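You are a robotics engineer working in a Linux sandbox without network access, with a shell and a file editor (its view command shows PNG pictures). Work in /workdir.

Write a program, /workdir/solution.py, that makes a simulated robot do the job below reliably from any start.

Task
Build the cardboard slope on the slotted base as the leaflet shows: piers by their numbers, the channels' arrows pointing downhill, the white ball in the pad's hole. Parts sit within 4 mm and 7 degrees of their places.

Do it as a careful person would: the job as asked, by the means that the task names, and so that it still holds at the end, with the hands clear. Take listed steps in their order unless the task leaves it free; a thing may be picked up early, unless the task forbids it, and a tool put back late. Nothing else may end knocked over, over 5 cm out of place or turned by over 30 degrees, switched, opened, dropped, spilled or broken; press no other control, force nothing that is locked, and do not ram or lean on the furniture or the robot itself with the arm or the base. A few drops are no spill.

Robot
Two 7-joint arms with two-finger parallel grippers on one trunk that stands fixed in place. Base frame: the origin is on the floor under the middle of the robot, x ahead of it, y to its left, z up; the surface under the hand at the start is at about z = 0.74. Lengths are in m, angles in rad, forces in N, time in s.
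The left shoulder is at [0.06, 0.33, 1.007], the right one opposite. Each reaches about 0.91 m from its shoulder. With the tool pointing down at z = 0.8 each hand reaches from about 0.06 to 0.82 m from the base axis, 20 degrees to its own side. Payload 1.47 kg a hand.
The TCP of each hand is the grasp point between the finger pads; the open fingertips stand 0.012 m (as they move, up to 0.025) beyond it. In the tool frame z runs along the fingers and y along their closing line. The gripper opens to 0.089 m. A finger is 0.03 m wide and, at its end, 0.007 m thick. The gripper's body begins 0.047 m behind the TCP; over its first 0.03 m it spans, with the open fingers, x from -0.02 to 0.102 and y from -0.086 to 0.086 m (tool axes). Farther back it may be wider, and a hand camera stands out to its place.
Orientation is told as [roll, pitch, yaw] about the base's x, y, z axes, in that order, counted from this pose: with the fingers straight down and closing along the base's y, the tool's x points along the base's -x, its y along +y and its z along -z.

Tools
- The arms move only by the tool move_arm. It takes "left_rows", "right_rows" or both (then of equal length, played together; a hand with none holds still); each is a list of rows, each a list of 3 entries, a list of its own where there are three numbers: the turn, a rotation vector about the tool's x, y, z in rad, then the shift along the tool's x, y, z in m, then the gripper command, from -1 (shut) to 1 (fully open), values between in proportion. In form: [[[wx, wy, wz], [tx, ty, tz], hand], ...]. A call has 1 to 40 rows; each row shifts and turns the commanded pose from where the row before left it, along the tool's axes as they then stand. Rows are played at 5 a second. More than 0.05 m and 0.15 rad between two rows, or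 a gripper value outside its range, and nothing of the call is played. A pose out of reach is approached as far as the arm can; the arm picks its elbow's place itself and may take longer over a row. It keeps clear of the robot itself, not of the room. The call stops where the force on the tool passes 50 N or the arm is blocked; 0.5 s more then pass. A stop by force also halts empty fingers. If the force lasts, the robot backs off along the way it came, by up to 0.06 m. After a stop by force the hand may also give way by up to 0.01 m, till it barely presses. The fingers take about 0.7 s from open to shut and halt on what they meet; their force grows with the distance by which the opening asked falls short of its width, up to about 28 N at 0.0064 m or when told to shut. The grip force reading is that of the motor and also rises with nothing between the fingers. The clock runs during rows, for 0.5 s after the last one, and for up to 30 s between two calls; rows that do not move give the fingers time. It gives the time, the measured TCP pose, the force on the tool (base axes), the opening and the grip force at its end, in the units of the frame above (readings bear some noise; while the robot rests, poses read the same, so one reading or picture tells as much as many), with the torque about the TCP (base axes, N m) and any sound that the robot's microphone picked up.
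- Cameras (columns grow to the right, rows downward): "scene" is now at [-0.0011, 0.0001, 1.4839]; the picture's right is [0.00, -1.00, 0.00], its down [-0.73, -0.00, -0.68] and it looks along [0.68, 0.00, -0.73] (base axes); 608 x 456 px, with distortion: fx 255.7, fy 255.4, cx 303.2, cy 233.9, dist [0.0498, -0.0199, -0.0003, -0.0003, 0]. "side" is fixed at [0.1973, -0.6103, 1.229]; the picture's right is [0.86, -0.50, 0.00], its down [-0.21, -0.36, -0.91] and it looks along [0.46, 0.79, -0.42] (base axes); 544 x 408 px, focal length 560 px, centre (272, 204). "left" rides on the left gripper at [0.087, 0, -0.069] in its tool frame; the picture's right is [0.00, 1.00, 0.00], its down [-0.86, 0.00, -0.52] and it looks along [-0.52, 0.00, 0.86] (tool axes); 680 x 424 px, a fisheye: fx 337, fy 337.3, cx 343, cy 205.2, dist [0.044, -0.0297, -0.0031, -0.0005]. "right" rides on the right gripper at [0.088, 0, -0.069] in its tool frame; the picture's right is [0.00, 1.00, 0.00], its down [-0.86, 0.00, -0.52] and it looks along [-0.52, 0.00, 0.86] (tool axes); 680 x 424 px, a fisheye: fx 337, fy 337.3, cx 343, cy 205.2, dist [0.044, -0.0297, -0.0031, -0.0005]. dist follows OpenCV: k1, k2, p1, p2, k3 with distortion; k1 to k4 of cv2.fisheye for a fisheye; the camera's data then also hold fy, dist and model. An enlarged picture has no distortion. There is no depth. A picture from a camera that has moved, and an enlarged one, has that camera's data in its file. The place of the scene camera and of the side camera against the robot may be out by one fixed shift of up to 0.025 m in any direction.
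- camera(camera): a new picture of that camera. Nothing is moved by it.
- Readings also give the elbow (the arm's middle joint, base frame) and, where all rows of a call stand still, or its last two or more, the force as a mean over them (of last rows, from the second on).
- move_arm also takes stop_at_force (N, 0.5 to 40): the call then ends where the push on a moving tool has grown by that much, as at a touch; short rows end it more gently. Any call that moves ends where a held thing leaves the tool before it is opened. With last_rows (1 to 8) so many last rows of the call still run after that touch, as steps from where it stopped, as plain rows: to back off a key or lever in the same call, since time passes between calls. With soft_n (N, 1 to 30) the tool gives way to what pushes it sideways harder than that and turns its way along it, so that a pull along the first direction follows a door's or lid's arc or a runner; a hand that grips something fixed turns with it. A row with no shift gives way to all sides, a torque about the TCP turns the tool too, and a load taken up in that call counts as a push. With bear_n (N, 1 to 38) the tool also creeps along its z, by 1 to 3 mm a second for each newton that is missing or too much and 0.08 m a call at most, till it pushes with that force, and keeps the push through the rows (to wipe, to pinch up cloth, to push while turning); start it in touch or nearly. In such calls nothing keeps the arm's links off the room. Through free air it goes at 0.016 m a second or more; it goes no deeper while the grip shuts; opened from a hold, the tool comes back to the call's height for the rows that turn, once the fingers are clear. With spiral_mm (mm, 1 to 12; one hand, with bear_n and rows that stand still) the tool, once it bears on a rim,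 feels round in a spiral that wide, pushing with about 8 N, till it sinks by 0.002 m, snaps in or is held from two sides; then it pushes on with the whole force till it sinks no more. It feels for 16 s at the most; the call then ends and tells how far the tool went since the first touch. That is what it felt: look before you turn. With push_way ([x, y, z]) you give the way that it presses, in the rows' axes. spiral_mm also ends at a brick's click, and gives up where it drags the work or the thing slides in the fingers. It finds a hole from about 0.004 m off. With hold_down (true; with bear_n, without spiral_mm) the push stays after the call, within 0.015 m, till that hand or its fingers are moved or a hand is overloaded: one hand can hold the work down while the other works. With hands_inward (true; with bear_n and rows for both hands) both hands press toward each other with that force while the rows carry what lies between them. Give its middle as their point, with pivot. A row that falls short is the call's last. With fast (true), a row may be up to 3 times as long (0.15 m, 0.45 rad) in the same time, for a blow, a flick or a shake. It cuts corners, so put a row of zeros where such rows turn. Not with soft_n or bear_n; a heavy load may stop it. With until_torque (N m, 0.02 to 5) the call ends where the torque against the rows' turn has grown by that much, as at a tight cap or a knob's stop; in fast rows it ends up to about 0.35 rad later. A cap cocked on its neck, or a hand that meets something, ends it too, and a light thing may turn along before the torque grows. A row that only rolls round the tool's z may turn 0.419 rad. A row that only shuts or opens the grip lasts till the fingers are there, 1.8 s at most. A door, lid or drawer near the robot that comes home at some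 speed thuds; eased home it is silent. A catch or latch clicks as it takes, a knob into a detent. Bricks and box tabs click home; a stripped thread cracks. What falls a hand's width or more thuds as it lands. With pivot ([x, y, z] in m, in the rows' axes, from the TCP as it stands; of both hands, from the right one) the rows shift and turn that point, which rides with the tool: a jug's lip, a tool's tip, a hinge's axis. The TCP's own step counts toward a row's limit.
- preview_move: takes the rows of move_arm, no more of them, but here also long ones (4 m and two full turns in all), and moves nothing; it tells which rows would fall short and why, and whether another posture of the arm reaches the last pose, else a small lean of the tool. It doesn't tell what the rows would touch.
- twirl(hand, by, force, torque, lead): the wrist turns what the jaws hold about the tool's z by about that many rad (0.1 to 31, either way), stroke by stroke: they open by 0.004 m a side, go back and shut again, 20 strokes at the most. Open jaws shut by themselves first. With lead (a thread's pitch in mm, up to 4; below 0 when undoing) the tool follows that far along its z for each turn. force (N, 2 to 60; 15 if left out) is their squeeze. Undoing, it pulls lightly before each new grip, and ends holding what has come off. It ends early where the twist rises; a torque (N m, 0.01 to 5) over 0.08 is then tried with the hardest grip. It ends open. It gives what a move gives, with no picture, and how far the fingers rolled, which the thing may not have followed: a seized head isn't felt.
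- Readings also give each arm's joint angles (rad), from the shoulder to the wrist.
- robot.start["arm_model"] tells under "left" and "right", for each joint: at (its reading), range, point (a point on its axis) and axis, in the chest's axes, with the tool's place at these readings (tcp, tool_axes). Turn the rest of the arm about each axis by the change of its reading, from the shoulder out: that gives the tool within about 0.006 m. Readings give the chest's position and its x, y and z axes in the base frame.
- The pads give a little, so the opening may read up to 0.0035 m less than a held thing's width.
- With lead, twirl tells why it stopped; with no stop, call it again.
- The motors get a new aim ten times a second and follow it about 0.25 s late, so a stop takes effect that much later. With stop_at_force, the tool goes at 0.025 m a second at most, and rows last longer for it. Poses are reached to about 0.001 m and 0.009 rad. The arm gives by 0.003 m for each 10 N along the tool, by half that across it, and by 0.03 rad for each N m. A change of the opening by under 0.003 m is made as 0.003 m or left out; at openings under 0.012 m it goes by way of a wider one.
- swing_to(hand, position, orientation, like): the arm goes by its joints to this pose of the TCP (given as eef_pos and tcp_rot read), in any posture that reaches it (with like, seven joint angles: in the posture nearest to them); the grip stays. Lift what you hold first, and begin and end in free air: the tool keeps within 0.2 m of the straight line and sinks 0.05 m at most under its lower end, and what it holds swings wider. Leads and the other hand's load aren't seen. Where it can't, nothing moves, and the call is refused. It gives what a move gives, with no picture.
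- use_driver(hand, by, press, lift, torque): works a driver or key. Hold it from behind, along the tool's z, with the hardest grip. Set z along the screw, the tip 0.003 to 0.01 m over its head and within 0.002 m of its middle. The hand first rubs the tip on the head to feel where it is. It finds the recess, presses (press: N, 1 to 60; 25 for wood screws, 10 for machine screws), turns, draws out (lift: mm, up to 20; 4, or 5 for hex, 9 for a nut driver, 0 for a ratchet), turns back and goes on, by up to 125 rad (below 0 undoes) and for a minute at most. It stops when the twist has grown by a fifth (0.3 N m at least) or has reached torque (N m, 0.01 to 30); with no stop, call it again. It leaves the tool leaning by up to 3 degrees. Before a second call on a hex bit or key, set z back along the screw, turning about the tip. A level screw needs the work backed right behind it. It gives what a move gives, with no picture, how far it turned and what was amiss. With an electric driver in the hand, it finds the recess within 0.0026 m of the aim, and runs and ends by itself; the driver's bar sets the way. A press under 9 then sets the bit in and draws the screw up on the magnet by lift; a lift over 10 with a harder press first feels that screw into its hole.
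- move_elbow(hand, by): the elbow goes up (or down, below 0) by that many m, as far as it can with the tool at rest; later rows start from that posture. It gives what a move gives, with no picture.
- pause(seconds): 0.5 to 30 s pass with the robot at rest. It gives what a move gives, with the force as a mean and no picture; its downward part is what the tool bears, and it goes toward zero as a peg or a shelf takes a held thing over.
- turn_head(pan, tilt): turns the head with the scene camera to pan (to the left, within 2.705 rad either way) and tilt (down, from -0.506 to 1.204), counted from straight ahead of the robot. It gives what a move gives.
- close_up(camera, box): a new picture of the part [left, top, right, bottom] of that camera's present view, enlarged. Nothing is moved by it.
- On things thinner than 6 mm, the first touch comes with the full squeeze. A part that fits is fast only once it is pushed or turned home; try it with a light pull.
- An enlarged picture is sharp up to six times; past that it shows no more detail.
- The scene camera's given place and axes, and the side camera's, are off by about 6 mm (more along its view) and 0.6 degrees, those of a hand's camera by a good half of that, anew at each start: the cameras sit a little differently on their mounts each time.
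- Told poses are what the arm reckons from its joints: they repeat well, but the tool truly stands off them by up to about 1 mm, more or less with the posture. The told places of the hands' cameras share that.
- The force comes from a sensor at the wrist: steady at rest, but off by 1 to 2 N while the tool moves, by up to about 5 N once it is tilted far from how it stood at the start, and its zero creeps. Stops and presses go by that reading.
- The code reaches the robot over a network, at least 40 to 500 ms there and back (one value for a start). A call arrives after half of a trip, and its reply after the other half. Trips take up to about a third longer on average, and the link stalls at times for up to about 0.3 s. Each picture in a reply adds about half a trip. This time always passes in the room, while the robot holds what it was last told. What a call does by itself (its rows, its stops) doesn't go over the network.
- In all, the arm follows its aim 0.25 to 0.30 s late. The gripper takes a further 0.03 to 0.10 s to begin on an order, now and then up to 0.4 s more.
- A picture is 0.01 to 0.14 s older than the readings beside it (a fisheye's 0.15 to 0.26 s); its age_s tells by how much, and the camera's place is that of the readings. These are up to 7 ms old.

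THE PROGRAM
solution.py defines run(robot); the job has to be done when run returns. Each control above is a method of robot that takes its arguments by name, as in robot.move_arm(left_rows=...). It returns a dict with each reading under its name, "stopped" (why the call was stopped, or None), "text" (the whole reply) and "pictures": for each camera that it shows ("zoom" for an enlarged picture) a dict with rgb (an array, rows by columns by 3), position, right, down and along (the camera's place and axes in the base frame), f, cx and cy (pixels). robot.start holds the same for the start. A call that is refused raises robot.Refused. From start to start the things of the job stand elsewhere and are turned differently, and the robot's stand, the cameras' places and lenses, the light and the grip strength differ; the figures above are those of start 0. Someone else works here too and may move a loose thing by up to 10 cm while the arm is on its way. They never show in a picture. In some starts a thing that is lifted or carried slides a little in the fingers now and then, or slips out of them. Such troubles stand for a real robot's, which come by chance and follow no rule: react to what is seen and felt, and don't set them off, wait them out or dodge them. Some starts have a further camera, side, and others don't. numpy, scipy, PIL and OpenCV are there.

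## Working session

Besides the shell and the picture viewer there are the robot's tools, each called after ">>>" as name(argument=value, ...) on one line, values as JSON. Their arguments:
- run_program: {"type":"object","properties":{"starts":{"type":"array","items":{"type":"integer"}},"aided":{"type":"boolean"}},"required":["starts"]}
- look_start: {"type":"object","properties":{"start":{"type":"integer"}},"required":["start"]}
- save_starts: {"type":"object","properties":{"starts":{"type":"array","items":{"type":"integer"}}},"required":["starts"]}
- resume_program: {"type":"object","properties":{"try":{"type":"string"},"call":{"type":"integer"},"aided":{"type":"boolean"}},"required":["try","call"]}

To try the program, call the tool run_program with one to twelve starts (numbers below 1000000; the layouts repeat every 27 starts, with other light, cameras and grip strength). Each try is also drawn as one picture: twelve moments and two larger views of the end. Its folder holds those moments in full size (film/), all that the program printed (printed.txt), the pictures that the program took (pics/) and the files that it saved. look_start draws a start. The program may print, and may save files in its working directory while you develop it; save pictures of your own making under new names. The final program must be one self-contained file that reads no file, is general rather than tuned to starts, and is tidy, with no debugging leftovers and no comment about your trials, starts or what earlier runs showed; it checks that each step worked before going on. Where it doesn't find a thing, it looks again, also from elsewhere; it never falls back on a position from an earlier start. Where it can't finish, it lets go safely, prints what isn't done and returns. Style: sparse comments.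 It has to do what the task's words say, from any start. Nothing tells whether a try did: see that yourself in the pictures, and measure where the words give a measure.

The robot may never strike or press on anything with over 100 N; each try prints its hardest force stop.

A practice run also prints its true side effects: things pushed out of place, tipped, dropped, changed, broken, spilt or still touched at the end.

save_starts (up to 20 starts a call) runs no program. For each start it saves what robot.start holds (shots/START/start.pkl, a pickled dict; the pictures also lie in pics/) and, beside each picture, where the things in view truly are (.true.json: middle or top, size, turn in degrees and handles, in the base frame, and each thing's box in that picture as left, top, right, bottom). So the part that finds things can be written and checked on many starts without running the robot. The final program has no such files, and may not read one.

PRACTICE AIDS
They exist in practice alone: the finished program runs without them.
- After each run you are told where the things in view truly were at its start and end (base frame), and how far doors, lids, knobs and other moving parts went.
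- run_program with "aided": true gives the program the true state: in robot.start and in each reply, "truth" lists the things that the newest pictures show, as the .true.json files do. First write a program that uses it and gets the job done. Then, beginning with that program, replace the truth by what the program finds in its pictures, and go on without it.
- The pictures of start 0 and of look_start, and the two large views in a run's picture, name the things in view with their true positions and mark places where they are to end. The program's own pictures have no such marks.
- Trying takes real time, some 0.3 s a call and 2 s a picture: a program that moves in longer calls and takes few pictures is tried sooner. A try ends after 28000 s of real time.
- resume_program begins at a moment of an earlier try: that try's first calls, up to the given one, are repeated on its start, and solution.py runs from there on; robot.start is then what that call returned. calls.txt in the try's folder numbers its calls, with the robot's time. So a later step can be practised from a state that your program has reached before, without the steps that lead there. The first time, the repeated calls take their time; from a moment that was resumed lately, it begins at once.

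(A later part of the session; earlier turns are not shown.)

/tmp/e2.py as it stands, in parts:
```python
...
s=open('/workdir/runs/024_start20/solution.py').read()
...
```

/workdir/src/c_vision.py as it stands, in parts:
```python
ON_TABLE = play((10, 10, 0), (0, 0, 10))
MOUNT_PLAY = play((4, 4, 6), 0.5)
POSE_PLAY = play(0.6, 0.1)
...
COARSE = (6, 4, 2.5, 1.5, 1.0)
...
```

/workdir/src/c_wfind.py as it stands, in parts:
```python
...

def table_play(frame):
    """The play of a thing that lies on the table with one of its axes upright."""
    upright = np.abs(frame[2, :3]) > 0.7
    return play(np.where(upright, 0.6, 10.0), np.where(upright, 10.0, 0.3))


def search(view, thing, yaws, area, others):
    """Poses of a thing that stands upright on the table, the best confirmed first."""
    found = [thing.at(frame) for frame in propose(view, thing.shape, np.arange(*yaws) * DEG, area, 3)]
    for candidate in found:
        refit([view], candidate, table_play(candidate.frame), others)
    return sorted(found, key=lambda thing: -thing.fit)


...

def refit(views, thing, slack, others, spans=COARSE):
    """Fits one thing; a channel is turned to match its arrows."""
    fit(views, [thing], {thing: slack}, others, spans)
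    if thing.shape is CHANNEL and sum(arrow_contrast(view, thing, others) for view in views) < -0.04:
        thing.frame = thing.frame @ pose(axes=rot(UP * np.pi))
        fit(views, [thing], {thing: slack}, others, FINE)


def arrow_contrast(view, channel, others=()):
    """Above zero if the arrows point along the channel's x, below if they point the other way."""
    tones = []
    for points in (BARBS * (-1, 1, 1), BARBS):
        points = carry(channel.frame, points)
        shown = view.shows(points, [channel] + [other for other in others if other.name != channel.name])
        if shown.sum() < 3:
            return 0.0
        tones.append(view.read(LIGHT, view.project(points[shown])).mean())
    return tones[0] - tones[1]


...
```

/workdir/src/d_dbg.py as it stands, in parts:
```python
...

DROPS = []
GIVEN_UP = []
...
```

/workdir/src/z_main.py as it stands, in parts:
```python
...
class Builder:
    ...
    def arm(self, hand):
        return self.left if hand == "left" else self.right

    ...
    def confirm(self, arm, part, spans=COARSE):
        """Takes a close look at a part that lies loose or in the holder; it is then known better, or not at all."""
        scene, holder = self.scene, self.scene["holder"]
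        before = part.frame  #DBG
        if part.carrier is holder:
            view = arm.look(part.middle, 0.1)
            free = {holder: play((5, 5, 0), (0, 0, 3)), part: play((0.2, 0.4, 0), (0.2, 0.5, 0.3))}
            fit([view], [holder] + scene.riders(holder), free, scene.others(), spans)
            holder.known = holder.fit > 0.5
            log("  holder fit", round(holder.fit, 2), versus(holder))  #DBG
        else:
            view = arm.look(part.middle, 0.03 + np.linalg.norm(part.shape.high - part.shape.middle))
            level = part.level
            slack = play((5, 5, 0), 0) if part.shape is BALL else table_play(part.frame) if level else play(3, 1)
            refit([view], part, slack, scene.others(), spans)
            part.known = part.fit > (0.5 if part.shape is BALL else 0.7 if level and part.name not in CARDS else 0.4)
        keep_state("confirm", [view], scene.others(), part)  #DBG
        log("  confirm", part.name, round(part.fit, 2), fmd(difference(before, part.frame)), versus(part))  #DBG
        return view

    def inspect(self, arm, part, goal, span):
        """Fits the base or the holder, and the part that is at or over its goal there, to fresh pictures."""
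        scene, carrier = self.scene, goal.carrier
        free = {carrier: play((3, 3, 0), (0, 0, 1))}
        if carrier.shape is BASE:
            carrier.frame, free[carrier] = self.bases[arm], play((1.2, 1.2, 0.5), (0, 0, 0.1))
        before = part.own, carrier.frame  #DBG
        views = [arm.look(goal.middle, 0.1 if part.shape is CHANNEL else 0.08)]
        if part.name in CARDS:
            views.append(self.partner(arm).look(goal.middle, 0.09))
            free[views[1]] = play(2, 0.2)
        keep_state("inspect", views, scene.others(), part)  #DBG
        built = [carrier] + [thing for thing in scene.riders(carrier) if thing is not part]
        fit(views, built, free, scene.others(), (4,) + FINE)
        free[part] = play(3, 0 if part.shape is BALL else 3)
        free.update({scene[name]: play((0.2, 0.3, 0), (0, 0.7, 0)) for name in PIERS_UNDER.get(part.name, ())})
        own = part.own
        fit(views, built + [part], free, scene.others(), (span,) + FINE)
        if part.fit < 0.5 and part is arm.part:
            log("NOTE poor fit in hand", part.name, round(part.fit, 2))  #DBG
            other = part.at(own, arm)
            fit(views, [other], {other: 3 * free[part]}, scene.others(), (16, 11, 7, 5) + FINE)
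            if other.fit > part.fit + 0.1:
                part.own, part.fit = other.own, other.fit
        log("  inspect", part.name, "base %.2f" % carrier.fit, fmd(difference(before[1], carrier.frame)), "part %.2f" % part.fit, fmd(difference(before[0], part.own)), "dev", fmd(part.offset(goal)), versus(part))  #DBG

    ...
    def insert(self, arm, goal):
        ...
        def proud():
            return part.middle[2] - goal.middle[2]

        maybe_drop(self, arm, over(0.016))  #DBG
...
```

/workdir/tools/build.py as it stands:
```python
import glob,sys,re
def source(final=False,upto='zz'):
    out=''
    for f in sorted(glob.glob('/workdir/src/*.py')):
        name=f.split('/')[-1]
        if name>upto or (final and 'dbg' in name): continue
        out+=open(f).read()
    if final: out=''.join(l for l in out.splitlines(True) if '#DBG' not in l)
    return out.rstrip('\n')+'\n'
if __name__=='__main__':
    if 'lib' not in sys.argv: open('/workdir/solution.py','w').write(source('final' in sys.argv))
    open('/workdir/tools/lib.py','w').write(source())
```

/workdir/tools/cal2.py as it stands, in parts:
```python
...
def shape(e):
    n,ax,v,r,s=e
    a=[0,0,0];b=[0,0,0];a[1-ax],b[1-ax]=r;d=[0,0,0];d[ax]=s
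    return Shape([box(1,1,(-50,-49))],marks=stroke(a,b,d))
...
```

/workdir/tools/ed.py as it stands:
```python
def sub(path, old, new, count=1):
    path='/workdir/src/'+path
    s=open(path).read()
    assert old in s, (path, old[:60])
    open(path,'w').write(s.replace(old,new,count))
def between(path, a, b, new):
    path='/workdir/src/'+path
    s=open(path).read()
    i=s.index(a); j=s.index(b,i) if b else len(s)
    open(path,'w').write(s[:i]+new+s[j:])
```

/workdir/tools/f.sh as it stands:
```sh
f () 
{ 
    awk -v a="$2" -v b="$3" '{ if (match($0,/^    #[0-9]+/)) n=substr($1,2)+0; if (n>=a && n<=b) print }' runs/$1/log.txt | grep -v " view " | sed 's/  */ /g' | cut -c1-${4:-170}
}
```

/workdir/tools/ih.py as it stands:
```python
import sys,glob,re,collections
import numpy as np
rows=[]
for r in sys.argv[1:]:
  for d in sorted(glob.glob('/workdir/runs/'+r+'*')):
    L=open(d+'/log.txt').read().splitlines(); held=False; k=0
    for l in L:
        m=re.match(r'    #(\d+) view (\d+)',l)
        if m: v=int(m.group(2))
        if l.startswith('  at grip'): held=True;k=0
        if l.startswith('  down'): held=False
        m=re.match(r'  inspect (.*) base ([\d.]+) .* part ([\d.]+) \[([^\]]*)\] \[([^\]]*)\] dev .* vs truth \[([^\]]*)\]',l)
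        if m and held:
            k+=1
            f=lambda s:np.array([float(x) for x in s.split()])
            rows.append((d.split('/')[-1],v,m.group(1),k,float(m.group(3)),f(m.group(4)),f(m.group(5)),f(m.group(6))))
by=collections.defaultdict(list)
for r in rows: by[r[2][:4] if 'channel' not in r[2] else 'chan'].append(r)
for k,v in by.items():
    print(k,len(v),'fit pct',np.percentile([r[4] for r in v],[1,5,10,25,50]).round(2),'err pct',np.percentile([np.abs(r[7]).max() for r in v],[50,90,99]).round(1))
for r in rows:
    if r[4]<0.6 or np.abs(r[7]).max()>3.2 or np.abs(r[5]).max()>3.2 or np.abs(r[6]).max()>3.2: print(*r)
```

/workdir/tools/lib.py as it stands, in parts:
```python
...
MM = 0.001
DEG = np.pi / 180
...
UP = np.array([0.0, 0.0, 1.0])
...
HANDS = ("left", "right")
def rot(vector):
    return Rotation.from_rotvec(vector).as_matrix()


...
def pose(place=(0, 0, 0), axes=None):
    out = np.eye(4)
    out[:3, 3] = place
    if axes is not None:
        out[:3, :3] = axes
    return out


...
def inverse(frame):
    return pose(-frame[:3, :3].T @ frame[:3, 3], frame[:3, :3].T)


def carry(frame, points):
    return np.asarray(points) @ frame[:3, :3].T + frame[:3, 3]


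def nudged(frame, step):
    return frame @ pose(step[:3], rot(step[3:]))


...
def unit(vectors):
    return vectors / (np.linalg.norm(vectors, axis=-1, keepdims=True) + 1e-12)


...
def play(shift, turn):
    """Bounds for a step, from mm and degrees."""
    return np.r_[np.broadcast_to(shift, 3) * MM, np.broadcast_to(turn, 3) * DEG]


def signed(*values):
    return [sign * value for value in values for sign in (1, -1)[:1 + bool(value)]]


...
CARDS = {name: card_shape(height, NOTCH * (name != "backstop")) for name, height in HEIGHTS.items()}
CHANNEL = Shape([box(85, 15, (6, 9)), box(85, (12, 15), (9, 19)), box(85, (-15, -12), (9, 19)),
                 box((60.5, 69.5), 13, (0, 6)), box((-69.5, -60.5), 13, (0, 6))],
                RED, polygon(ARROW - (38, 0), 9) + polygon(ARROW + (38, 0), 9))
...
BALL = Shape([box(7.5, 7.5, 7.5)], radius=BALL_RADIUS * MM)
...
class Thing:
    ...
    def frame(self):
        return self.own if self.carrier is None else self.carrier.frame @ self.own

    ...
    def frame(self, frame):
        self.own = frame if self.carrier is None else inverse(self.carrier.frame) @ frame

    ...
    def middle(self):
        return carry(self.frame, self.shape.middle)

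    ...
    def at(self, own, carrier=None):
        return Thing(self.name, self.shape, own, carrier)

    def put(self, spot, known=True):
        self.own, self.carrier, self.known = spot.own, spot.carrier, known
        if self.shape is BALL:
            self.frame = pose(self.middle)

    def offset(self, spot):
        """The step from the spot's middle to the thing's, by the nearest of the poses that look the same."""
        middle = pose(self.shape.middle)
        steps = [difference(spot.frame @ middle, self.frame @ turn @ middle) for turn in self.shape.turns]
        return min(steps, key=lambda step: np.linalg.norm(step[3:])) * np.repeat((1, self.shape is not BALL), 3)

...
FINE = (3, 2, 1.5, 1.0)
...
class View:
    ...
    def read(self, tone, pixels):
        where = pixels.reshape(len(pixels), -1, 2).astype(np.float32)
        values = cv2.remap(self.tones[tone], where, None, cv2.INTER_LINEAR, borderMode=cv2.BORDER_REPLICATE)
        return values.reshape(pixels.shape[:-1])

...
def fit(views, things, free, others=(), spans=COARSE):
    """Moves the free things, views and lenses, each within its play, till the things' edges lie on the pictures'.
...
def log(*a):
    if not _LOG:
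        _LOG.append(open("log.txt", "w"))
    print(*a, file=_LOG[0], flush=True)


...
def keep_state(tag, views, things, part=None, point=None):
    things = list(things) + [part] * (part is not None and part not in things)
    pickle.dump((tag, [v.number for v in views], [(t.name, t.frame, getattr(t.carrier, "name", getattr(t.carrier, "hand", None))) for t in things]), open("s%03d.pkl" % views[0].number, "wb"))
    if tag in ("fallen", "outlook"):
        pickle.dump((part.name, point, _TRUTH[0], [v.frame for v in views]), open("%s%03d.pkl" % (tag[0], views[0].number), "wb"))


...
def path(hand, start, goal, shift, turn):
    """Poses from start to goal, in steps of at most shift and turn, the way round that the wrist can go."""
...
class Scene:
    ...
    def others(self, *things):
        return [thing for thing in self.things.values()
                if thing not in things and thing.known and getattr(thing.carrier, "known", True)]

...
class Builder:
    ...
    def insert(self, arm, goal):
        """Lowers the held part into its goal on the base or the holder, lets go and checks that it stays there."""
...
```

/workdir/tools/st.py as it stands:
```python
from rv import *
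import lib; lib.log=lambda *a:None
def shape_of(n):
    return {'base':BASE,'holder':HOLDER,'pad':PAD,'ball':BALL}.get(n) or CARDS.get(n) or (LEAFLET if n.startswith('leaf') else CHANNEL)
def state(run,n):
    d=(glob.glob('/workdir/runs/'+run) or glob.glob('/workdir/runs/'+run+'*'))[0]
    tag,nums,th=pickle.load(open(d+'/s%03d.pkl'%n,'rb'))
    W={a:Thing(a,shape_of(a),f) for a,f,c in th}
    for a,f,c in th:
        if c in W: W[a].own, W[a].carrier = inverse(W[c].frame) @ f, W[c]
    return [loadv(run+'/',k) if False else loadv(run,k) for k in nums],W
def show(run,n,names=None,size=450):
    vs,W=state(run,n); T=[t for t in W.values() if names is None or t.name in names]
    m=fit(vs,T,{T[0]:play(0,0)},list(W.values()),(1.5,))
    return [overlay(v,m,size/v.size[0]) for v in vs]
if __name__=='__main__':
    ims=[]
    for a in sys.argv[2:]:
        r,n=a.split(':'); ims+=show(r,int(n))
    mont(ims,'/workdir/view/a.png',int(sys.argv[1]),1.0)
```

View /workdir/view/a.png

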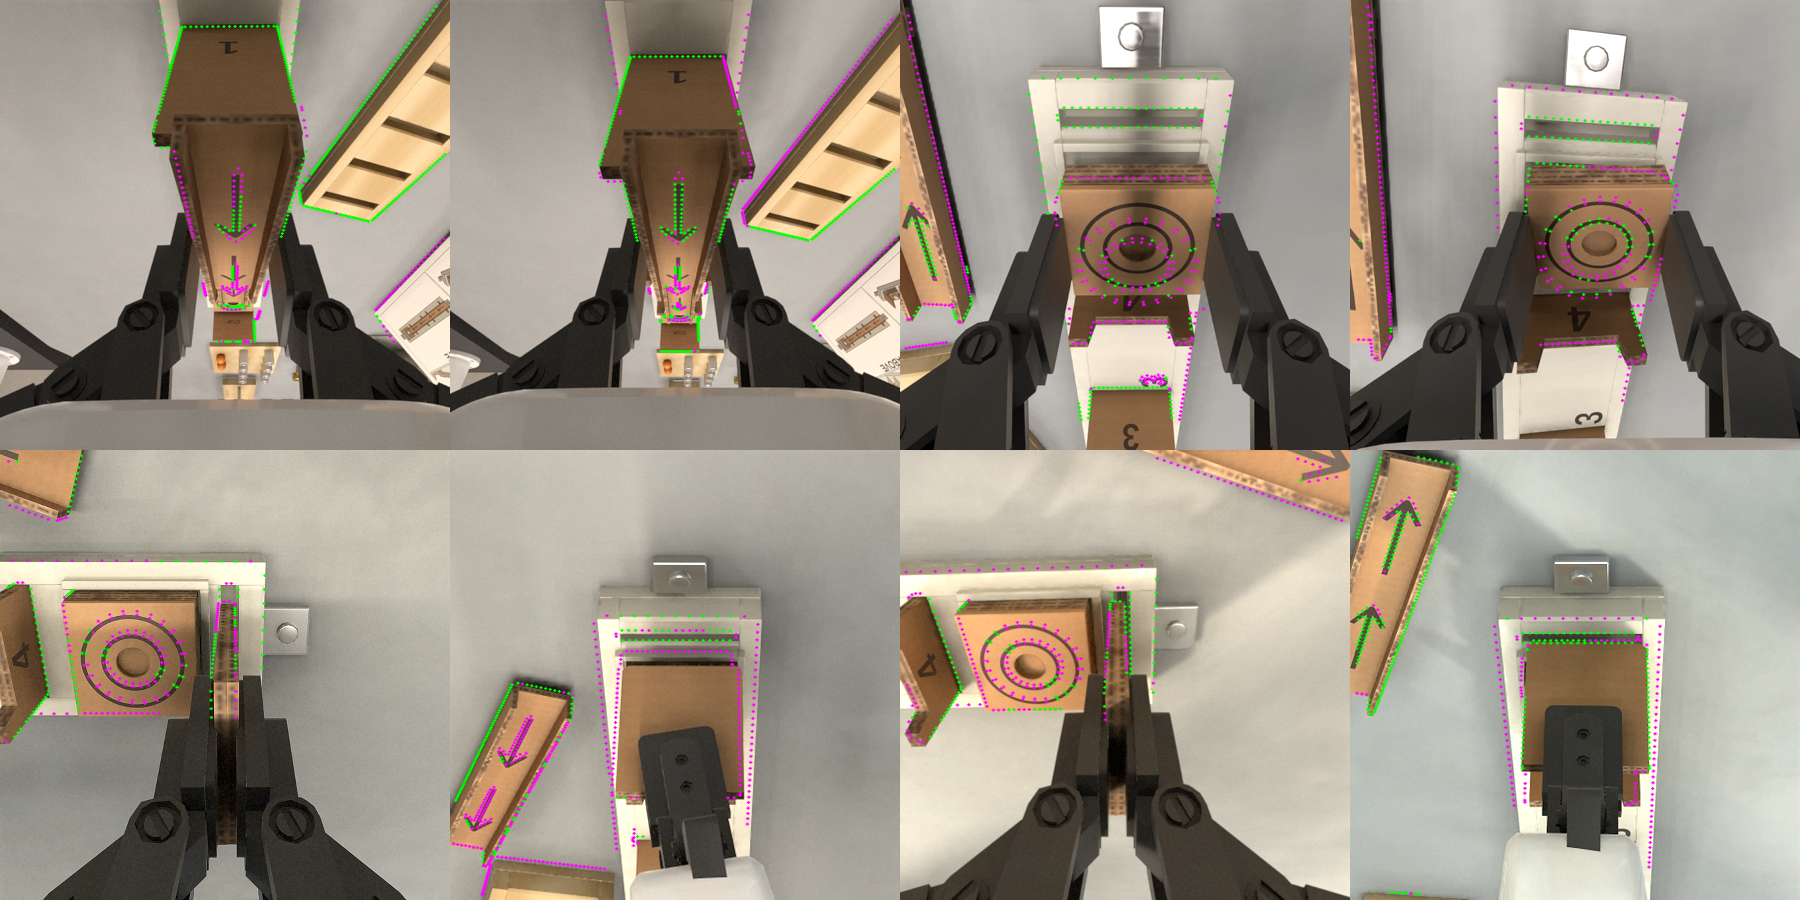

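```bash
cd /workdir && cat tools/ed.py && python - <<'EOF'
import sys; sys.path.insert(0,'tools')
from ed import *
sub('c_wfind.py','''def arrow_contrast(''','''def fit_held(views, part, others):
    """Fits a part that may have slid or swivelled between the pads, if that explains the pictures better."""
    closing, tool = np.abs(part.own[1, :3]) > 0.7, part.carrier.frame
    slack = play(np.where(closing, 1.5, 5), np.where(closing, 6, 2) * (part.shape is not BALL))
    pads, sag = pose(UP * 0.015), unit(-tool[2, :3] * (1, 0, 1))
    for way, turn in itertools.product((0, 4, 8, 13), signed(0, 9)):
        other = part.at(pose(sag * way * MM) @ pads @ pose(axes=rot((0, turn * DEG, 0))) @ inverse(pads) @ part.own, part.carrier)
        fit(views, [other], {other: slack}, others)
        if other.fit > part.fit + 0.05:
            part.own, part.fit = other.own, other.fit


def arrow_contrast(''')
EOF
python tools/build.py lib; cat > tools/th.py <<'EOF'
from st import *
import re,time
class Hand:
    def __init__(s,f): s.frame=f
def cases(runs):
  for r in runs:
    for d in sorted(glob.glob('/workdir/runs/'+r+'*')):
        L=open(d+'/log.txt').read().splitlines(); held=False
        for l in L:
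            m=re.match(r'    #(\d+) view (\d+)',l)
            if m: v=int(m.group(2))
            if l.startswith('  at grip'): held=True;k=0
            if l.startswith('  down'): held=False
            m=re.match(r'  inspect (.*) base ([\d.]+) .* part ([\d.]+) \[([^\]]*)\] \[([^\]]*)\] dev .* vs truth \[([^\]]*)\]',l)
            if m and held:
                f=lambda s:np.array([float(x) for x in s.split()])
                yield d.split('/')[-1],v-(m.group(1) in CARDS),m.group(1),float(m.group(3)),np.r_[f(m.group(4))*MM,f(m.group(5))*DEG],f(m.group(6))*MM
def run_case(d,v,name,ft,step,err,pert=None):
    vs,W=state(d,v)
    for t in W.values(): t.known=True
    part=W[name]; truth=carry(nudged(part.frame,step),part.shape.middle)-err
    tool=vs[0].screens[HANDS.index(vs[0].hand)][0]
    part.put(part.at(inverse(tool)@part.frame,Hand(tool)))
    base=W['base']; built=[base]+[t for t in W.values() if t.carrier is base]
    free={base:play((1.2,1.2,.5),(0,0,.1))}
    if len(vs)>1: free[vs[1]]=play(2,.2)
    fit(vs,built,free,list(W.values()),(4,)+FINE)
    if pert is not None: part.own=pert@part.own
    free[part]=play(3,0 if part.shape is BALL else 3)
    own=part.own
    fit(vs,built+[part],free,list(W.values()),(7,)+FINE)
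    a=part.fit,(part.middle-truth)*1000,part.frame
    t0=time.time()
    if part.fit<THR:
        keep=part.own,part.fit
        trial=part.at(own,part.carrier); trial.fit=part.fit; 
        fit_held(vs,trial,list(W.values()))
        if trial.fit>part.fit: part.own,part.fit=trial.own,trial.fit
    return a,(part.fit,(part.middle-truth)*1000,part.frame),time.time()-t0
THR=0.85
if __name__=='__main__':
    for c in cases(sys.argv[1:]):
        if c[3]<0.85 or np.abs(c[5]).max()>3.2*MM:
            a,b,t=run_case(*c)
            print(*c[:4],'| %.2f'%a[0],a[1].round(1),'-> %.2f'%b[0],b[1].round(1),'%.1fs'%t)
EOF
cd tools && python th.py 033 024
```

```text
def sub(path, old, new, count=1):
    path='/workdir/src/'+path
    s=open(path).read()
    assert old in s, (path, old[:60])
    open(path,'w').write(s.replace(old,new,count))
def between(path, a, b, new):
    path='/workdir/src/'+path
    s=open(path).read()
    i=s.index(a); j=s.index(b,i) if b else len(s)
    open(path,'w').write(s[:i]+new+s[j:])
033_start31 84 ball 0.88 | 0.80 [-0.3  2.8 -1.9] -> 0.80 [-0.3  2.8 -1.9] 0.2s
033_start32 46 pier 4 0.84 | 0.84 [-0.3  0.4  2.4] -> 0.84 [-0.3  0.4  2.4] 0.5s
033_start32 60 backstop 0.76 | 0.76 [ 0.7 -0.6  3.3] -> 0.76 [ 0.7 -0.6  3.3] 0.5s
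033_start33 38 pier 3 0.82 | 0.82 [-0.4  0.5  2. ] -> 0.82 [-0.4  0.5  2. ] 0.5s
033_start33 81 ball 0.8 | 0.75 [ 0.  -0.8  0.9] -> 0.75 [ 0.  -0.8  0.9] 0.2s
033_start34 61 pad 0.37 | 0.22 [-0.3  1.7  6.2] -> 0.89 [ 0.1  1.4 -1. ] 0.4s
033_start36 46 pier 4 0.78 | 0.78 [-1.1  0.2  2. ] -> 0.78 [-1.1  0.2  2. ] 0.5s
033_start36 75 upper channel 0.6 | 0.60 [-0.1  4.6  7.7] -> 0.96 [-0.2 -1.3  0.9] 0.5s
033_start36 76 upper channel 0.69 | 0.69 [-0.7  5.1  6.5] -> 0.93 [-0.7 -1.1  0.4] 0.5s
033_start38 60 backstop 0.9 | 0.90 [-1.1  0.1  4.4] -> 0.90 [-1.1  0.1  4.4] 0.0s
024_start15 46 pier 4 0.83 | 0.84 [-1.1  1.2  2.2] -> 0.84 [-1.1  1.2  2.2] 0.4s
024_start17 36 pier 3 0.83 | 0.83 [-1.1 -0.6  0.4] -> 0.83 [-1.1 -0.6  0.4] 0.5s
024_start17 58 backstop 0.77 | 0.77 [-1.5 -0.4  1.2] -> 0.77 [-1.5 -0.4  1.2] 0.5s
024_start18 61 backstop 0.83 | 0.83 [0.7 0.3 1.4] -> 0.83 [0.7 0.3 1.4] 0.5s
024_start18 73 upper channel 0.98 | 0.98 [ 1.5 -3.8  0.4] -> 0.98 [ 1.5 -3.8  0.4] 0.0s
024_start19 79 ball 0.65 | 0.90 [-0.3 -1.4  0.5] -> 0.90 [-0.3 -1.4  0.5] 0.0s
024_start20 94 ball 0.75 | 0.85 [-2.  -0.2 -0.9] -> 0.85 [-2.  -0.2 -0.9] 0.0s
024_start21 46 pier 4 0.83 | 0.83 [ 0.  -0.2  2.4] -> 0.83 [ 0.  -0.2  2.4] 0.4s
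024_start22 60 backstop 0.81 | 0.81 [-2.7  0.4  1.3] -> 0.81 [-2.7  0.4  1.3] 0.5s
024_start23 77 ball 0.81 | 0.85 [-1.1 -0.1  0.1] -> 0.85 [-1.1 -0.1  0.1] 0.0s
024_start25 60 backstop 0.82 | 0.82 [ 0.3 -0.5  2. ] -> 0.82 [ 0.3 -0.5  2. ] 0.5s
024_start25 77 ball 0.75 | 0.70 [-1.6 -0.6 -0.2] -> 0.70 [-1.6 -0.6 -0.2] 0.2s
```

```bash
cd /workdir/tools && cat > th2.py <<'EOF'
import th
from th import *
import collections
th.THR=1.1
r=np.random.default_rng(0); res=collections.defaultdict(list); last=None
for c in cases(sys.argv[1:]):
    if last==(c[0],c[2]) or c[3]<0.7: continue
    last=(c[0],c[2])
    s=r.uniform(0,11)*MM; a=r.uniform(-10,10)*DEG*(r.random()<.6); x=r.normal()*2*MM
    pert=inverse(pose((x,0,s))@pose(UP*.015)@pose(axes=rot((0,a,0)))@pose(-UP*.015))
    a0,b0,_=run_case(*c)
    a1,b1,_=run_case(*c,pert)
    sh=shape_of(c[2])
    e=lambda f:np.abs(carry(f,sh.corners.reshape(-1,3))-carry(a0[2],sh.corners.reshape(-1,3))).max()*1000 if sh is not BALL else np.abs(f[:3,3]-a0[2][:3,3]).max()*1000
    k=c[2][:4] if 'chan' not in c[2] else 'chan'
    res[k].append((e(b0[2]),e(a1[2]),e(b1[2])))
    if e(b1[2])>2.5 or e(b0[2])>1.5: print(*c[:3],'s%.0f a%.0f x%.0f'%(s/MM,a/DEG,x/MM),'clean %.2f e%.1f'%(a0[0],e(b0[2])),'single %.2f e%.1f'%(a1[0],e(a1[2])),'multi %.2f e%.1f'%(b1[0],e(b1[2])))
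for k,v in res.items(): print(k,len(v),(np.array(v)>2.5).sum(0))
EOF
timeout 550 python th2.py 033
```

```text
033_start29 85 ball s3 a1 x-3 clean 1.00 e0.0 single 1.00 e2.6 multi 1.00 e2.6
033_start31 83 ball s7 a0 x-3 clean 1.00 e0.0 single 0.45 e9.2 multi 0.80 e4.5
033_start34 62 pad s4 a-0 x-1 clean 0.42 e19.5 single 0.38 e4.0 multi 0.62 e13.8
033_start34 90 ball s10 a4 x-0 clean 0.95 e0.0 single 0.95 e4.4 multi 0.95 e4.4
033_start36 58 backstop s7 a-9 x-2 clean 0.87 e0.0 single 0.84 e3.7 multi 0.84 e3.7
033_start37 58 backstop s0 a-0 x-1 clean 0.91 e0.0 single 0.89 e1.8 multi 0.96 e4.9
033_start37 82 ball s8 a0 x-1 clean 1.00 e0.0 single 0.35 e8.9 multi 0.80 e2.8
033_start38 60 backstop s9 a0 x2 clean 0.90 e3.9 single 0.91 e1.4 multi 0.91 e1.4
pier 48 [0 1 0]
pad 12 [1 5 1]
back 12 [1 3 2]
chan 24 [0 5 0]
ball 12 [0 8 4]
```

```bash
cd /workdir && python - <<'EOF'
import sys; sys.path.insert(0,'tools')
from ed import *
between('c_wfind.py','def fit_held(','def arrow_contrast(','''def fit_slid(views, part, hold, others):
    """Fits a held part from poses in which it has slid or swivelled out of its hold; keeps one that is clearly better."""
    closing, pads = np.abs(hold[1, :3]) > 0.7, pose(UP * 0.015)
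    slack = play(np.where(closing, 1.5, 5), np.where(closing, 6, 2) * (part.shape is not BALL))
    down = unit(-part.carrier.frame[2, :3] * (1, 0, 1))
    for way, turn in itertools.product((0, 4, 8, 13), signed(0, 9)):
        other = part.at(pads @ pose(down * way * MM, rot((0, turn * DEG, 0))) @ inverse(pads) @ hold, part.carrier)
        fit(views, [other], {other: slack}, others)
        if other.fit > part.fit + 0.07:
            part.own, part.fit = other.own, other.fit


''')
between('z_main.py','''        own = part.own
        fit(views, built + [part]''','''        log("  inspect"''','''        hold = part.own
        fit(views, built + [part], free, scene.others(), (span,) + FINE)
        if part is arm.part and part.fit < 0.85:
            if part.fit < 0.7: log("NOTE poor fit in hand", part.name, round(part.fit, 2))  #DBG
            fit_slid(views, part, hold, scene.others())
''')
sub('z_main.py','''            return part.middle[2] - goal.middle[2]
''','''            return part.middle[2] - goal.middle[2] + 0.05 * abs(part.offset(goal)[4]) * (part.shape is CHANNEL)
''')
sub('d_dbg.py','DROPS = []','DROPS = ["pier 1", "pier 2", "pier 3", "pier 4", "pad", "backstop", "lower channel", "upper channel", "ball"]')
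EOF
sed -i 's/fit_held(vs,trial,list(W.values()))/fit_slid(vs,trial,own,list(W.values()))/' tools/th.py
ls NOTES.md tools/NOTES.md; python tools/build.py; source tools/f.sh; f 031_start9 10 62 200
```

```text
NOTES.md
tools/NOTES.md
 #10 743s l [ 438.4 340. 1048.6] y-89.9 l[-15.1 -0.5] w88.8/0 F[0.2 0. 1.1] e0.36 J[ 0.2 -0.3 -0.4 2.2 0.1 1.3 1.4] 
 review pad 0.98 [-0.1 -0.3 0.1] [ 0.4 0.1 -0.3] top 0.4 vs truth [-1.7 0. 0.1]
 review lower channel 0.96 [-0.1 0.2 -0.1] [ 1.4 -0.1 -0.1] top 0.2 vs truth [-1.2 -0.6 -0.2]
 review pier 1 0.96 [-0.1 -0.1 -0. ] [-0.1 0.1 -0.2] top 0.0 vs truth [-1.1 -0.6 -0. ]
 review pier 2 0.96 [-0.2 -0.4 0.2] [ 0. -0.3 -0.2] top 0.7 vs truth [-1.6 -0.5 0.2]
 review pier 3 0.97 [-0.1 -0.1 -0.4] [-0.1 1. -0. ] top 0.5 vs truth [-1.6 -0.2 0.1]
 review pier 4 0.89 [-0.5 0.1 -0.1] [ 0.2 0.9 -0.8] top 0.2 vs truth [-1.1 -0.2 -0.6]
 review backstop 0.94 [-0.4 0.3 -0.4] [ 0.2 0. -0.7] top 0.6 vs truth [-1.4 -0.6 -0.4]
== upper channel right cost 66.6 grip [-65. -21.6 -18.6] [ 0. 60. 90.] open 17 to table [438.4 229.5 755. ] [-90. 0. -90.]
 #15 749s r [ 549.2 -229.3 1050.4] y89.8 l[14.9 0.1] w88.8/0 F[ 0.4 -0.4 0. ] e-0.33 J[-0.2 0. 0.3 1.8 0.3 1.3 1.6] 
 #16 754s r [603.3 85. 885.6] y179.2 l[ 0.2 -18.9] w16.8/0 F[ 0.6 -0.5 -0.1] e-0.23 J[ 0.4 0.7 0.4 1.5 -0.6 0.9 1.1] 
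 confirm upper channel 0.99 [ 1. -1.6 -3.5] [ 0.2 -1.2 0.5] vs truth [0.3 0.8 3.6]
 #18 758s r [605.4 87. 815.5] y179.8 l[ -0.9 -19. ] w16.8/0 F[ 0.1 -0.6 -0.1] e-0.21 J[ 0.4 0.8 0.4 1.5 -0.7 0.8 1.1] {'stop_at_force': 6} 
 confirm upper channel 0.96 [-2.1 0.2 -2.4] [ 0.1 -0. -0.1] vs truth [ 2.1 -1.3 5.3]
 #20 759s r [606.4 85. 815.3] y179.8 l[ -0.9 -19. ] w16.8/0 F[ 0.3 -0.5 0. ] e-0.21 J[ 0.4 0.8 0.4 1.5 -0.7 0.8 1.1] 
 #21 761s r [606.2 84.7 798.6] y179.8 l[ -0.9 -19. ] w16.8/0 F[ 0.3 -0.5 0. ] e-0.21 J[ 0.4 0.8 0.4 1.5 -0.7 0.8 1.2] {'stop_at_force': 5} 
 at grip [-0.3 -0.3 0.2] [0.1 0.5 0.2] 
 #22 762s r [606.4 84.6 798.9] y179.8 l[ -0.9 -19. ] w2.8/0 F[ 0.2 -0.5 -0.1] e-0.21 J[ 0.4 0.8 0.4 1.5 -0.7 0.8 1.2] stopped in row 1 (right hand): the held thing left the tool;
 TEXT stopped in row 1 (right hand): the held thing left the tool; the commanded pose is now the measured one
 #23 764s r [606.5 84.7 798.9] y179.8 l[ -0.9 -19. ] w16.8/0 F[ 0.1 -0.4 0.1] e-0.21 J[ 0.4 0.8 0.4 1.5 -0.7 0.8 1.2] 
 #24 766s r [606.4 85.3 833.7] y179.8 l[ -0.9 -19. ] w16.8/0 F[ 0.3 -0.6 -0.2] e-0.22 J[ 0.4 0.8 0.4 1.5 -0.7 0.8 1.1] 
SETBACK upper channel the fingers missed the upper channel
FIND upper channel [604. 149. 762.]
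 #25 768s r [606.6 85.4 894.7] y179.8 l[ -0.9 -19. ] w16.8/0 F[ 0.1 -0.1 0.1] e-0.22 J[ 0.4 0.7 0.4 1.4 -0.6 0.9 1.1] 
 #26 772s r [ 549.5 -229.9 1049. ] y90.2 l[15.2 -0.2] w88.8/0 F[0.3 0.2 0.3] e-0.33 J[-0.2 0. 0.3 1.8 0.3 1.3 1.6] 
 #27 780s l [ 438.8 150.1 1078.3] y-5.6 l[ 0. -5.1] w88.8/0 F[0.3 0.2 0.9] e0.40 J[ 1.3 -0.4 -0.7 2. -0.3 1.4 -2.6] 
seek upper channel 0.4 [659.4 223.2 740.1] [-0. -0. 71.1]
 confirm upper channel 0.34 [0.1 0.3 0. ] [-0. -0. -0.2] vs truth [57.2 76.5 -7.4]
NOTE unwind left [ 1.3 -0.36 -0.69 2.01 -0.29 1.35 -2.55]
 #30 783s l [ 498.8 150.3 1079.3] y-5.3 l[ 0.1 -0.3] w88.8/0 F[ 0.2 -0.3 0.6] e0.32 J[ 1.3 -0. -0.9 1.7 -0. 1.4 -2.8] 
 #31 785s l [ 500.4 150.1 1079.8] y-5.3 l[0. 0.1] w88.8/0 F[0.2 0. 0.9] e0.31 J[ 0.9 -0. -0.5 1.7 -0. 1.4 -2.8] 
 #32 787s l [546.2 131. 970.3] y16.7 l[ 0.1 -0.1] w88.8/0 F[0.2 0. 1.1] e0.27 J[ 0.9 0.2 -0.5 1.8 0.1 1.2 -2.5] 
 #34 790s l [603.7 88.3 971. ] y89.7 l[ 0.2 -0. ] w88.8/0 F[0.2 0. 1. ] e0.21 J[ 0.9 0.5 -0.6 1.5 0.3 1.3 -1.3] 
 #36 796s l [603.8 208.5 969.9] y-89.9 l[ 0. -0.1] w88.8/0 F[0.2 0.1 0.7] e0.17 J[ 1.2 0.7 -1.3 1.6 0.6 1.4 1.4] 
 fallen upper channel 0.99 [607.5 146.7 764. ] [-138.7 -0.1 88.5] vs truth [-0.8 -0.1 -0.1] {'centre': [0.602, 0.147, 0.757], 'yaw': -91.0, 'tilt': 138, 'foot_top_z': [0.74, 0.774]}
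NOTE unwind left [ 1.18 0.66 -1.28 1.63 0.64 1.35 1.38]
 #38 805s l [ 559.5 208.6 1050.3] y-90.0 l[-0. -0.2] w88.8/0 F[ 0.3 -0.1 0.5] e0.19 J[ 1.4 0.5 -1.5 1.6 0.5 1.5 1.4] 
 #39 808s l [ 560.1 208.4 1050.5] y-90.2 l[0.1 0.1] w88.8/0 F[ 0.1 -0.2 0.9] e0.30 J[ 0.4 0.1 -0.2 1.7 0. 1.4 1.8] 
 #40 810s l [ 439.1 339.2 1049. ] y-89.9 l[-15.1 -0. ] w88.8/0 F[0.1 0.3 0.4] e0.36 J[ 0.3 -0.3 -0.4 2.1 0.1 1.3 1.5] 
 review pad 0.97 [-0.1 -0.2 0.1] [ 0.6 0.2 -0.3] top 0.3 vs truth [-1.7 0.1 0.1]
 review lower channel 0.96 [0. 0.1 0. ] [ 1.3 -0.1 0.1] top 0.1 vs truth [-1.3 -0.8 -0.2]
 review pier 1 0.97 [-0.1 -0. 0. ] [-0.1 0.1 -0.2] top 0.1 vs truth [-1. -0.6 0. ]
 review pier 2 0.98 [-0.3 -0.4 0.4] [-0.1 -0.1 -0.1] top 0.7 vs truth [-1.5 -0.4 0.4]
 review pier 3 0.93 [-0.2 -0.2 -0.2] [-0.1 0.8 0. ] top 0.3 vs truth [-1.7 -0.2 0.3]
 review pier 4 0.91 [-0.5 0.2 0. ] [ 0.1 1. -0.6] top 0.2 vs truth [-1. -0.2 -0.5]
 review backstop 0.94 [-0.3 0.3 -0.7] [ 0. 0.4 -0.9] top 0.8 vs truth [-1.3 -0.7 -0.7]
== upper channel left cost 66.7 grip [-65. -21.6 -18.6] [ 0. 60. 90.] open 17 to table [437.9 -70.5 755. ] [-90. 0. -90.]
 #45 816s r [ 549.5 -450.2 1048.8] y90.1 l[15.3 -0.2] w88.8/0 F[0.6 0. 0.6] e-0.37 J[-0.4 0.2 0. 1.6 0.2 1.5 1.2] 
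 #46 817s l [ 439.3 339.5 1049.5] y-89.9 l[-15.1 -0.1] w88.8/0 F[-0.1 0. 0.8] e0.36 J[ 0.3 -0.3 -0.4 2.1 0.1 1.3 1.5] 
 #47 821s l [602.5 82.3 884. ] y179.0 l[ -0.5 -18.8] w16.5/0 F[0.3 0.5 1.4] e0.26 J[ 0.6 0.3 -0.2 2. -0.2 0.6 0.6] 
 confirm upper channel 1.0 [-0.5 -1.8 -2.1] [ 0.2 -1.3 0.6] vs truth [-0.8 -0.8 2.7]
 #49 825s l [603. 82.1 812.7] y179.2 l[ -1.4 -18.7] w16.5/0 F[-0.1 0.3 1. ] e0.24 J[ 0.6 0.5 -0.1 2. -0.2 0.4 0.6] {'stop_at_force': 6} 
 confirm upper channel 0.98 [-1.7 0.2 -2.8] [ 0.2 0.2 -0.3] vs truth [ 1.2 -2.5 4.8]
 #51 826s l [604. 79.5 815.5] y179.2 l[ -1.5 -18.8] w16.5/0 F[-0.1 0.3 0.9] e0.24 J[ 0.6 0.5 -0.1 2. -0.2 0.4 0.6] 
 #52 827s l [604.1 80.9 813.7] y179.2 l[ -1.5 -18.7] w16.5/0 F[0.1 0.1 1.1] e0.24 J[ 0.6 0.5 -0.1 2. -0.2 0.4 0.6] 
 #53 829s l [604. 80.9 798.3] y179.2 l[ -1.5 -18.7] w16.5/0 F[0.1 0.3 1.1] e0.23 J[ 0.6 0.5 -0.1 2. -0.2 0.3 0.6] {'stop_at_force': 5} 
 at grip [-0.6 -0.8 -0.2] [-0.2 0.4 -0.1] 
 #54 830s l [603.7 80.7 798.5] y179.2 l[ -2. -18.7] w9.5/19 F[0. 0.2 0.9] e0.23 J[ 0.6 0.5 -0.1 2. -0.2 0.3 0.6] 
 #55 832s l [603.6 80.6 816.6] y179.2 l[ -2. -18.8] w9.5/19 F[0.2 0.4 0.8] e0.24 J[ 0.6 0.5 -0.1 2. -0.2 0.4 0.6] 
 #56 839s l [420.6 -7.1 864.6] y0.2 l[ -0.2 -29.8] w3.9/0 F[-0.2 -0.2 0.8] e0.28 J[ 0.6 0.1 0.2 2.4 -0.9 0.5 -1.5] stopped in row 32 (left hand): the held thing left the tool;
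 TEXT heard: thud
 TEXT stopped in row 32 (left hand): the held thing left the tool; the commanded pose is now the measured one
SETBACK upper channel the upper channel slipped from the fingers
FIND upper channel [487. -52. 895.]
 #57 840s l [420.6 -7.1 895.2] y0.2 l[ -0.2 -29.7] w3.9/0 F[0. 0.3 0.7] e0.29 J[ 0.6 0. 0.2 2.4 -0.8 0.5 -1.6] 
 #58 849s l [ 547.2 273.3 1046.4] y-96.5 l[-14.7 -0.6] w88.5/0 F[-0.1 0.2 0.8] e0.33 J[ 0.1 0. -0.1 1.8 0.3 1.3 1.4] 
 #59 850s l [ 550.3 279.7 1049.8] y-90.3 l[-14.7 0.2] w88.8/0 F[0.1 0.2 1. ] e0.33 J[ 0.1 0. -0.1 1.8 0.3 1.3 1.5] 
 #60 859s r [ 439.1 -100. 1079.1] y11.5 l[ 0.1 -5.2] w88.8/0 F[ 0.4 -0.5 0.1] e-0.32 J[ 0.3 -0.2 0.2 1.9 0. 1.3 -2.8] 
NOTE tilt 45 2 559 29 769
seek upper channel 0.96 [422.8 -51.5 740.1] [-0. -0. 74.5]
 confirm upper channel 0.98 [-0.2 0.1 0.7] [0.3 0.1 0.1] vs truth [-0.3 1.3 1.3]
```

```bash
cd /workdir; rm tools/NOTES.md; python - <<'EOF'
import sys; sys.path.insert(0,'tools')
from ed import *
between('c_wfind.py','def table_play(','def search(','')
sub('c_wfind.py','table_play(candidate.frame)','LOOSE')
sub('c_vision.py','''MOUNT_PLAY =''','''LOOSE = play((10, 10, 0.5), (0.3, 0.3, 10))
MOUNT_PLAY =''')
between('c_wfind.py','def refit(','def fit_slid(','''def refit(views, thing, slack, others, spans=COARSE):
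    """Fits one thing, within a play in the table's axes; a channel is turned to match its arrows."""
    tray = thing.at(pose(thing.middle))
    rider = thing.at(inverse(tray.frame) @ thing.frame, tray)
    rider.known = thing.known
    fit(views, [rider], {tray: slack}, others, spans)
    if thing.shape is CHANNEL and sum(arrow_contrast(view, rider, others) for view in views) < -0.04:
        rider.own = rider.own @ pose(axes=rot(UP * np.pi))
        fit(views, [rider], {tray: slack}, others, FINE)
    thing.frame, thing.fit = rider.frame, rider.fit


''')
between('z_main.py','''            level = part.level
''','''        keep_state("confirm"''','''            refit([view], part, play((5, 5, 0), 0) if part.shape is BALL else LOOSE, scene.others(), spans)
            part.known = part.fit > (0.5 if part.shape is BALL else 0.7 if part.level and part.name not in CARDS else 0.4)
''')
EOF
grep -n "table_play\|\.level" src/*.py; python tools/build.py; cd tools; cat t4.py | head -40; ls ../runs/025_start*/f*.pkl | wc -l
```

```text
src/b_shapes.py:190:        return self.name in CARDS and self.level and self.middle[2] < TABLE + 6 * MM
src/z_main.py:205:            part.known = part.fit > (0.5 if part.shape is BALL else 0.7 if part.level and part.name not in CARDS else 0.4)
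src/z_main.py:345:                self.set_down(arm, plan.goal, known=plan.goal.level)
from sv import *
import time
for s in map(int,sys.argv[1:]):
    VL,VR,VZ,T=views(s); t0=time.time()
    def err(th,name,sym):
        c=min([t for t in T if t['name']==name],key=lambda t:np.linalg.norm(th.middle-t['centre']))
        return '%.2f d%.0f a%.0f'%(th.fit,1000*np.linalg.norm((th.middle-c['centre'])[:2]),(yaw_of(th.frame)/DEG-c['yaw']+sym/2)%sym-sym/2)
    print(s,end=' ')
    b=search(VL,'base',BASE,np.arange(-130,-49,1.5),np.array([(.42,-.25),(.78,.3)]),count=1)[0]; print('B%.2f'%b.fit,np.round(b.frame[:2,3],2),end=' ')
    for V in (VL,VR):
        bb=b.at(b.frame); fit([V],[bb],{bb:ON_TABLE},spans=(12,8,5,3,2,1)); V.base=bb
    VR.lens.frame=inverse(VR.told)@b.frame@inverse(VR.base.frame)@VR.told
    h=search(VL,'holder',HOLDER,np.arange(-180,0,3),others=[b]); print('H',err(h[0],'pier holder',180),end=' ')
    cs=sort_cards([VL,VR],h[0]); print(''.join(c.name[-1] for c in cs),end=' ')
    lf=search(VR,'leaf',LEAFLET,np.arange(-110,-69,1.5),np.array([(.65,-.8),(1,.3)]),count=3)
    print('L',np.round([x.fit for x in lf],2),end=' ')
    for i,x in enumerate(lf): x.name='leaf%d'%i
    K=[b,h[0],*cs,*lf[:2]]
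    p=search(VR,'pad',PAD,np.arange(0,90,6),others=K); print('P',err(p[0],'target pad',90),round(p[1].fit,2),end=' ')
    c=search(VR,'ch',CHANNEL,np.arange(0,180,3),others=K,count=3)
    for x in c[:2]: print('C',err(x,'card channel',360),end=' ')
    print('%.2f'%c[2].fit,end=' ')
    c[1].name='ch2'; K+=[p[0],*c[:2]]
    o=search_ball(VR,others=K); print('O',err(o[0],'white ball',1)[:-3],np.round([x.fit for x in o[1:2]],2),end=' ')
    K.append(o[0]); cl=clutter_map([VL,VR],K)
    print('%.1fs'%(time.time()-t0))
    pickle.dump(([(t.name,t.frame) for t in K],cl),open('/workdir/view/lay%d.pkl'%s,'wb'))
    im=np.ascontiguousarray(VR.rgb).copy()
    for u in VR.project(cl).round().astype(int): cv2.circle(im,tuple(map(int,u)),1,(255,0,0),-1)
    cv2.imwrite('/workdir/view/cl%d.png'%s,im[:300,:,::-1])
64
```

```bash
cd /workdir/tools; python tf.py - ../runs/025_start*/f*.pkl > /tmp/new.txt; cat /tmp/new.txt | awk '{printf "%s | ", $0; if (NR%2==0) print ""}' | cut -c1-200
```

```text
025_s16/f019 pi1 3.5s 0.94 e2 t90/90 far87 alt 0.73 r0.77 t90 | 025_s16/f022 pi1 3.1s 0.96 e1 t90/90 far2 alt 0.74 r0.77 t90 | 
025_s16/f040 pi2 2.8s 0.89 e1 t104/105 far85 alt 0.66 r0.75 t76 | 025_s16/f043 pi2 2.5s 0.95 e1 t104/105 far1 alt 0.74 r0.77 t76 | 
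025_s16/f061 pi3 3.3s 0.96 e1 t91/90 far91 alt 0.68 r0.70 t91 | 025_s16/f064 pi3 3.4s 0.95 e2 t92/90 far1 alt 0.70 r0.73 t89 | 
025_s16/f079 pi3 3.4s 0.94 e2 t92/90 far1 alt 0.70 r0.73 t88 | 025_s16/f094 pi3 3.3s 0.95 e2 t91/90 far2 alt 0.70 r0.73 t88 | 
025_s16/f104 pi3 3.3s 0.95 e2 t91/90 far1 alt 0.70 r0.72 t88 | 025_s16/f114 pi3 3.2s 0.94 e2 t91/90 far2 alt 0.70 r0.73 t88 | 
025_s16/f134 pi4 2.5s 0.89 e0 t11/11 far4 alt 0.66 r0.68 t168 | 025_s16/f166 bap 2.9s 0.98 e1 t80/80 far63 alt 0.98 r0.99 t100 | 
025_s16/f230 upl 5.6s 0.94 e1 t72/72 far14 alt 0.94 r1.00 t72 | 025_s17/f019 pi1 2.7s 0.94 e1 t0/0 far1 alt 0.84 r0.77 t180 | 
025_s17/f029 pi2 2.7s 0.98 e1 t90/90 far42 alt 0.74 r0.75 t90 | 025_s17/f039 pi2 2.3s 0.97 e1 t90/90 far31 alt 0.75 r0.76 t90 | 
025_s17/f057 pi1 2.5s 0.94 e1 t5/4 far5 alt 0.85 r0.78 t175 | 025_s17/f069 pi3 3.3s 0.97 e1 t57/58 far24 alt 0.85 r0.80 t123 | 
025_s17/f087 pi2 2.3s 0.93 e1 t4/4 far4 alt 0.87 r0.80 t175 | 025_s17/f101 pi4 2.7s 0.86 e1 t1/0 far1 alt 0.71 r0.70 t180 | 
025_s17/f125 bap 3.2s 0.92 e0 t0/0 far0 alt 0.91 r0.92 t180 | 025_s17/f143 lol 6.4s 0.97 e1 t5/4 far13 alt 0.76 r0.74 t175 | 
025_s18/f019 pi1 3.5s 0.97 e1 t90/90 far74 alt 0.73 r0.71 t90 | 025_s18/f022 pi1 3.3s 0.94 e1 t90/90 far1 alt 0.71 r0.75 t90 | 
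025_s18/f040 pi2 2.4s 0.96 e1 t15/15 far7 alt 0.87 r0.80 t165 | 025_s18/f058 pi3 3.1s 0.97 e1 t0/0 far4 alt 0.81 r0.74 t180 | 
025_s18/f076 pi4 2.6s 0.98 e1 t0/0 far5 alt 0.84 r0.75 t180 | 025_s18/f095 pad 1.9s 1.00 e1 t1/0 far2 alt 0.99 r0.92 t180 | 
025_s18/f110 bap 3.3s 0.93 e1 t89/90 far50 alt 0.93 r1.00 t91 | 025_s19/f019 pi1 2.8s 0.95 e2 t0/0 far1 alt 0.91 r0.87 t180 | 
025_s19/f037 pi2 2.5s 0.95 e2 t0/0 far2 alt 0.68 r0.62 t180 | 025_s19/f055 pi3 2.9s 0.96 e2 t42/42 far14 alt 0.74 r0.70 t132 | 
025_s19/f073 pi4 2.5s 0.91 e2 t90/90 far56 alt 0.59 r0.61 t90 | 025_s19/f096 bap 3.2s 0.97 e2 t0/0 far2 alt 0.97 r0.92 t180 | 
025_s19/f116 lol 6.0s 0.94 e2 t10/10 far1 alt 0.83 r0.82 t170 | 025_s19/f134 upl 6.5s 0.96 e1 t8/8 far1 alt 0.77 r0.82 t17 | 
025_s21/f019 pi1 2.5s 0.93 e1 t0/0 far1 alt 0.76 r0.70 t180 | 025_s21/f029 pi2 2.7s 0.96 e1 t68/68 far59 alt 0.69 r0.70 t112 | 
025_s21/f051 pi3 2.8s 0.84 e1 t0/0 far0 alt 0.76 r0.76 t180 | 025_s21/f069 pi4 2.5s 0.79 e1 t11/11 far3 alt 0.56 r0.68 t170 | 
025_s21/f072 pi4 2.3s 0.78 e1 t11/11 far1 alt 0.49 r0.55 t169 | 025_s21/f076 pi4 1.4s 0.00 e117 t180/11 far677 alt 0.00 r1.04 t90 | 
025_s21/f091 pad 1.7s 1.00 e1 t1/0 far2 alt 0.99 r0.92 t179 | 025_s21/f107 bap 2.5s 0.99 e1 t1/1 far2 alt 0.99 r0.92 t179 | 
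025_s21/f125 lol 5.5s 0.97 e1 t26/26 far12 alt 0.91 r0.87 t157 | 025_s21/f149 upl 4.9s 0.98 e1 t90/90 far31 alt 0.97 r1.00 t90 | 
025_s22/f019 pi1 2.9s 0.95 e1 t90/90 far73 alt 0.71 r0.74 t90 | 025_s22/f022 pi1 2.9s 0.97 e1 t90/90 far1 alt 0.73 r0.75 t90 | 
025_s22/f028 pi2 2.1s 0.99 e1 t112/112 far49 alt 0.78 r0.78 t68 | 025_s22/f046 pi2 2.4s 0.50 e20 t57/5 far5 alt 0.79 r0.91 t4 | 
025_s22/f052 pi2 2.4s 0.50 e20 t57/4 far21 alt 0.46 r0.92 t64 | 025_s22/f058 pi2 2.4s 0.51 e20 t57/4 far20 alt 0.45 r0.90 t64 | 
025_s22/f064 pi2 2.4s 0.51 e20 t57/4 far17 alt 0.79 r0.88 t4 | 025_s22/f070 pi2 2.3s 0.79 e1 t1/1 far16 alt 0.71 r0.85 t180 | 
025_s22/f074 pi3 3.1s 0.93 e1 t38/37 far18 alt 0.85 r0.83 t142 | 025_s22/f092 pi4 2.5s 0.95 e0 t180/180 far95 alt 0.69 r0.72 t0 | 
025_s22/f095 pi4 2.4s 0.97 e0 t180/180 far0 alt 0.71 r0.73 t0 | 025_s22/f106 pad 2.0s 0.99 e1 t1/0 far1 alt 0.98 r0.92 t178 | 
025_s22/f116 bap 3.2s 0.97 e1 t89/89 far34 alt 0.97 r1.00 t91 | 025_s22/f134 lol 5.9s 0.94 e1 t10/10 far4 alt 0.83 r0.82 t170 | 
025_s22/f150 upl 6.1s 0.92 e2 t23/27 far19 alt 0.82 r0.83 t157 | 025_s22/f171 upl 5.8s 0.93 e1 t28/28 far5 alt 0.76 r0.77 t152 | 
025_s22/f185 upl 6.1s 0.95 e1 t29/29 far7 alt 0.75 r0.75 t151 | 025_s22/f199 upl 6.5s 0.95 e1 t29/29 far7 alt 0.77 r0.77 t151 | 
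```

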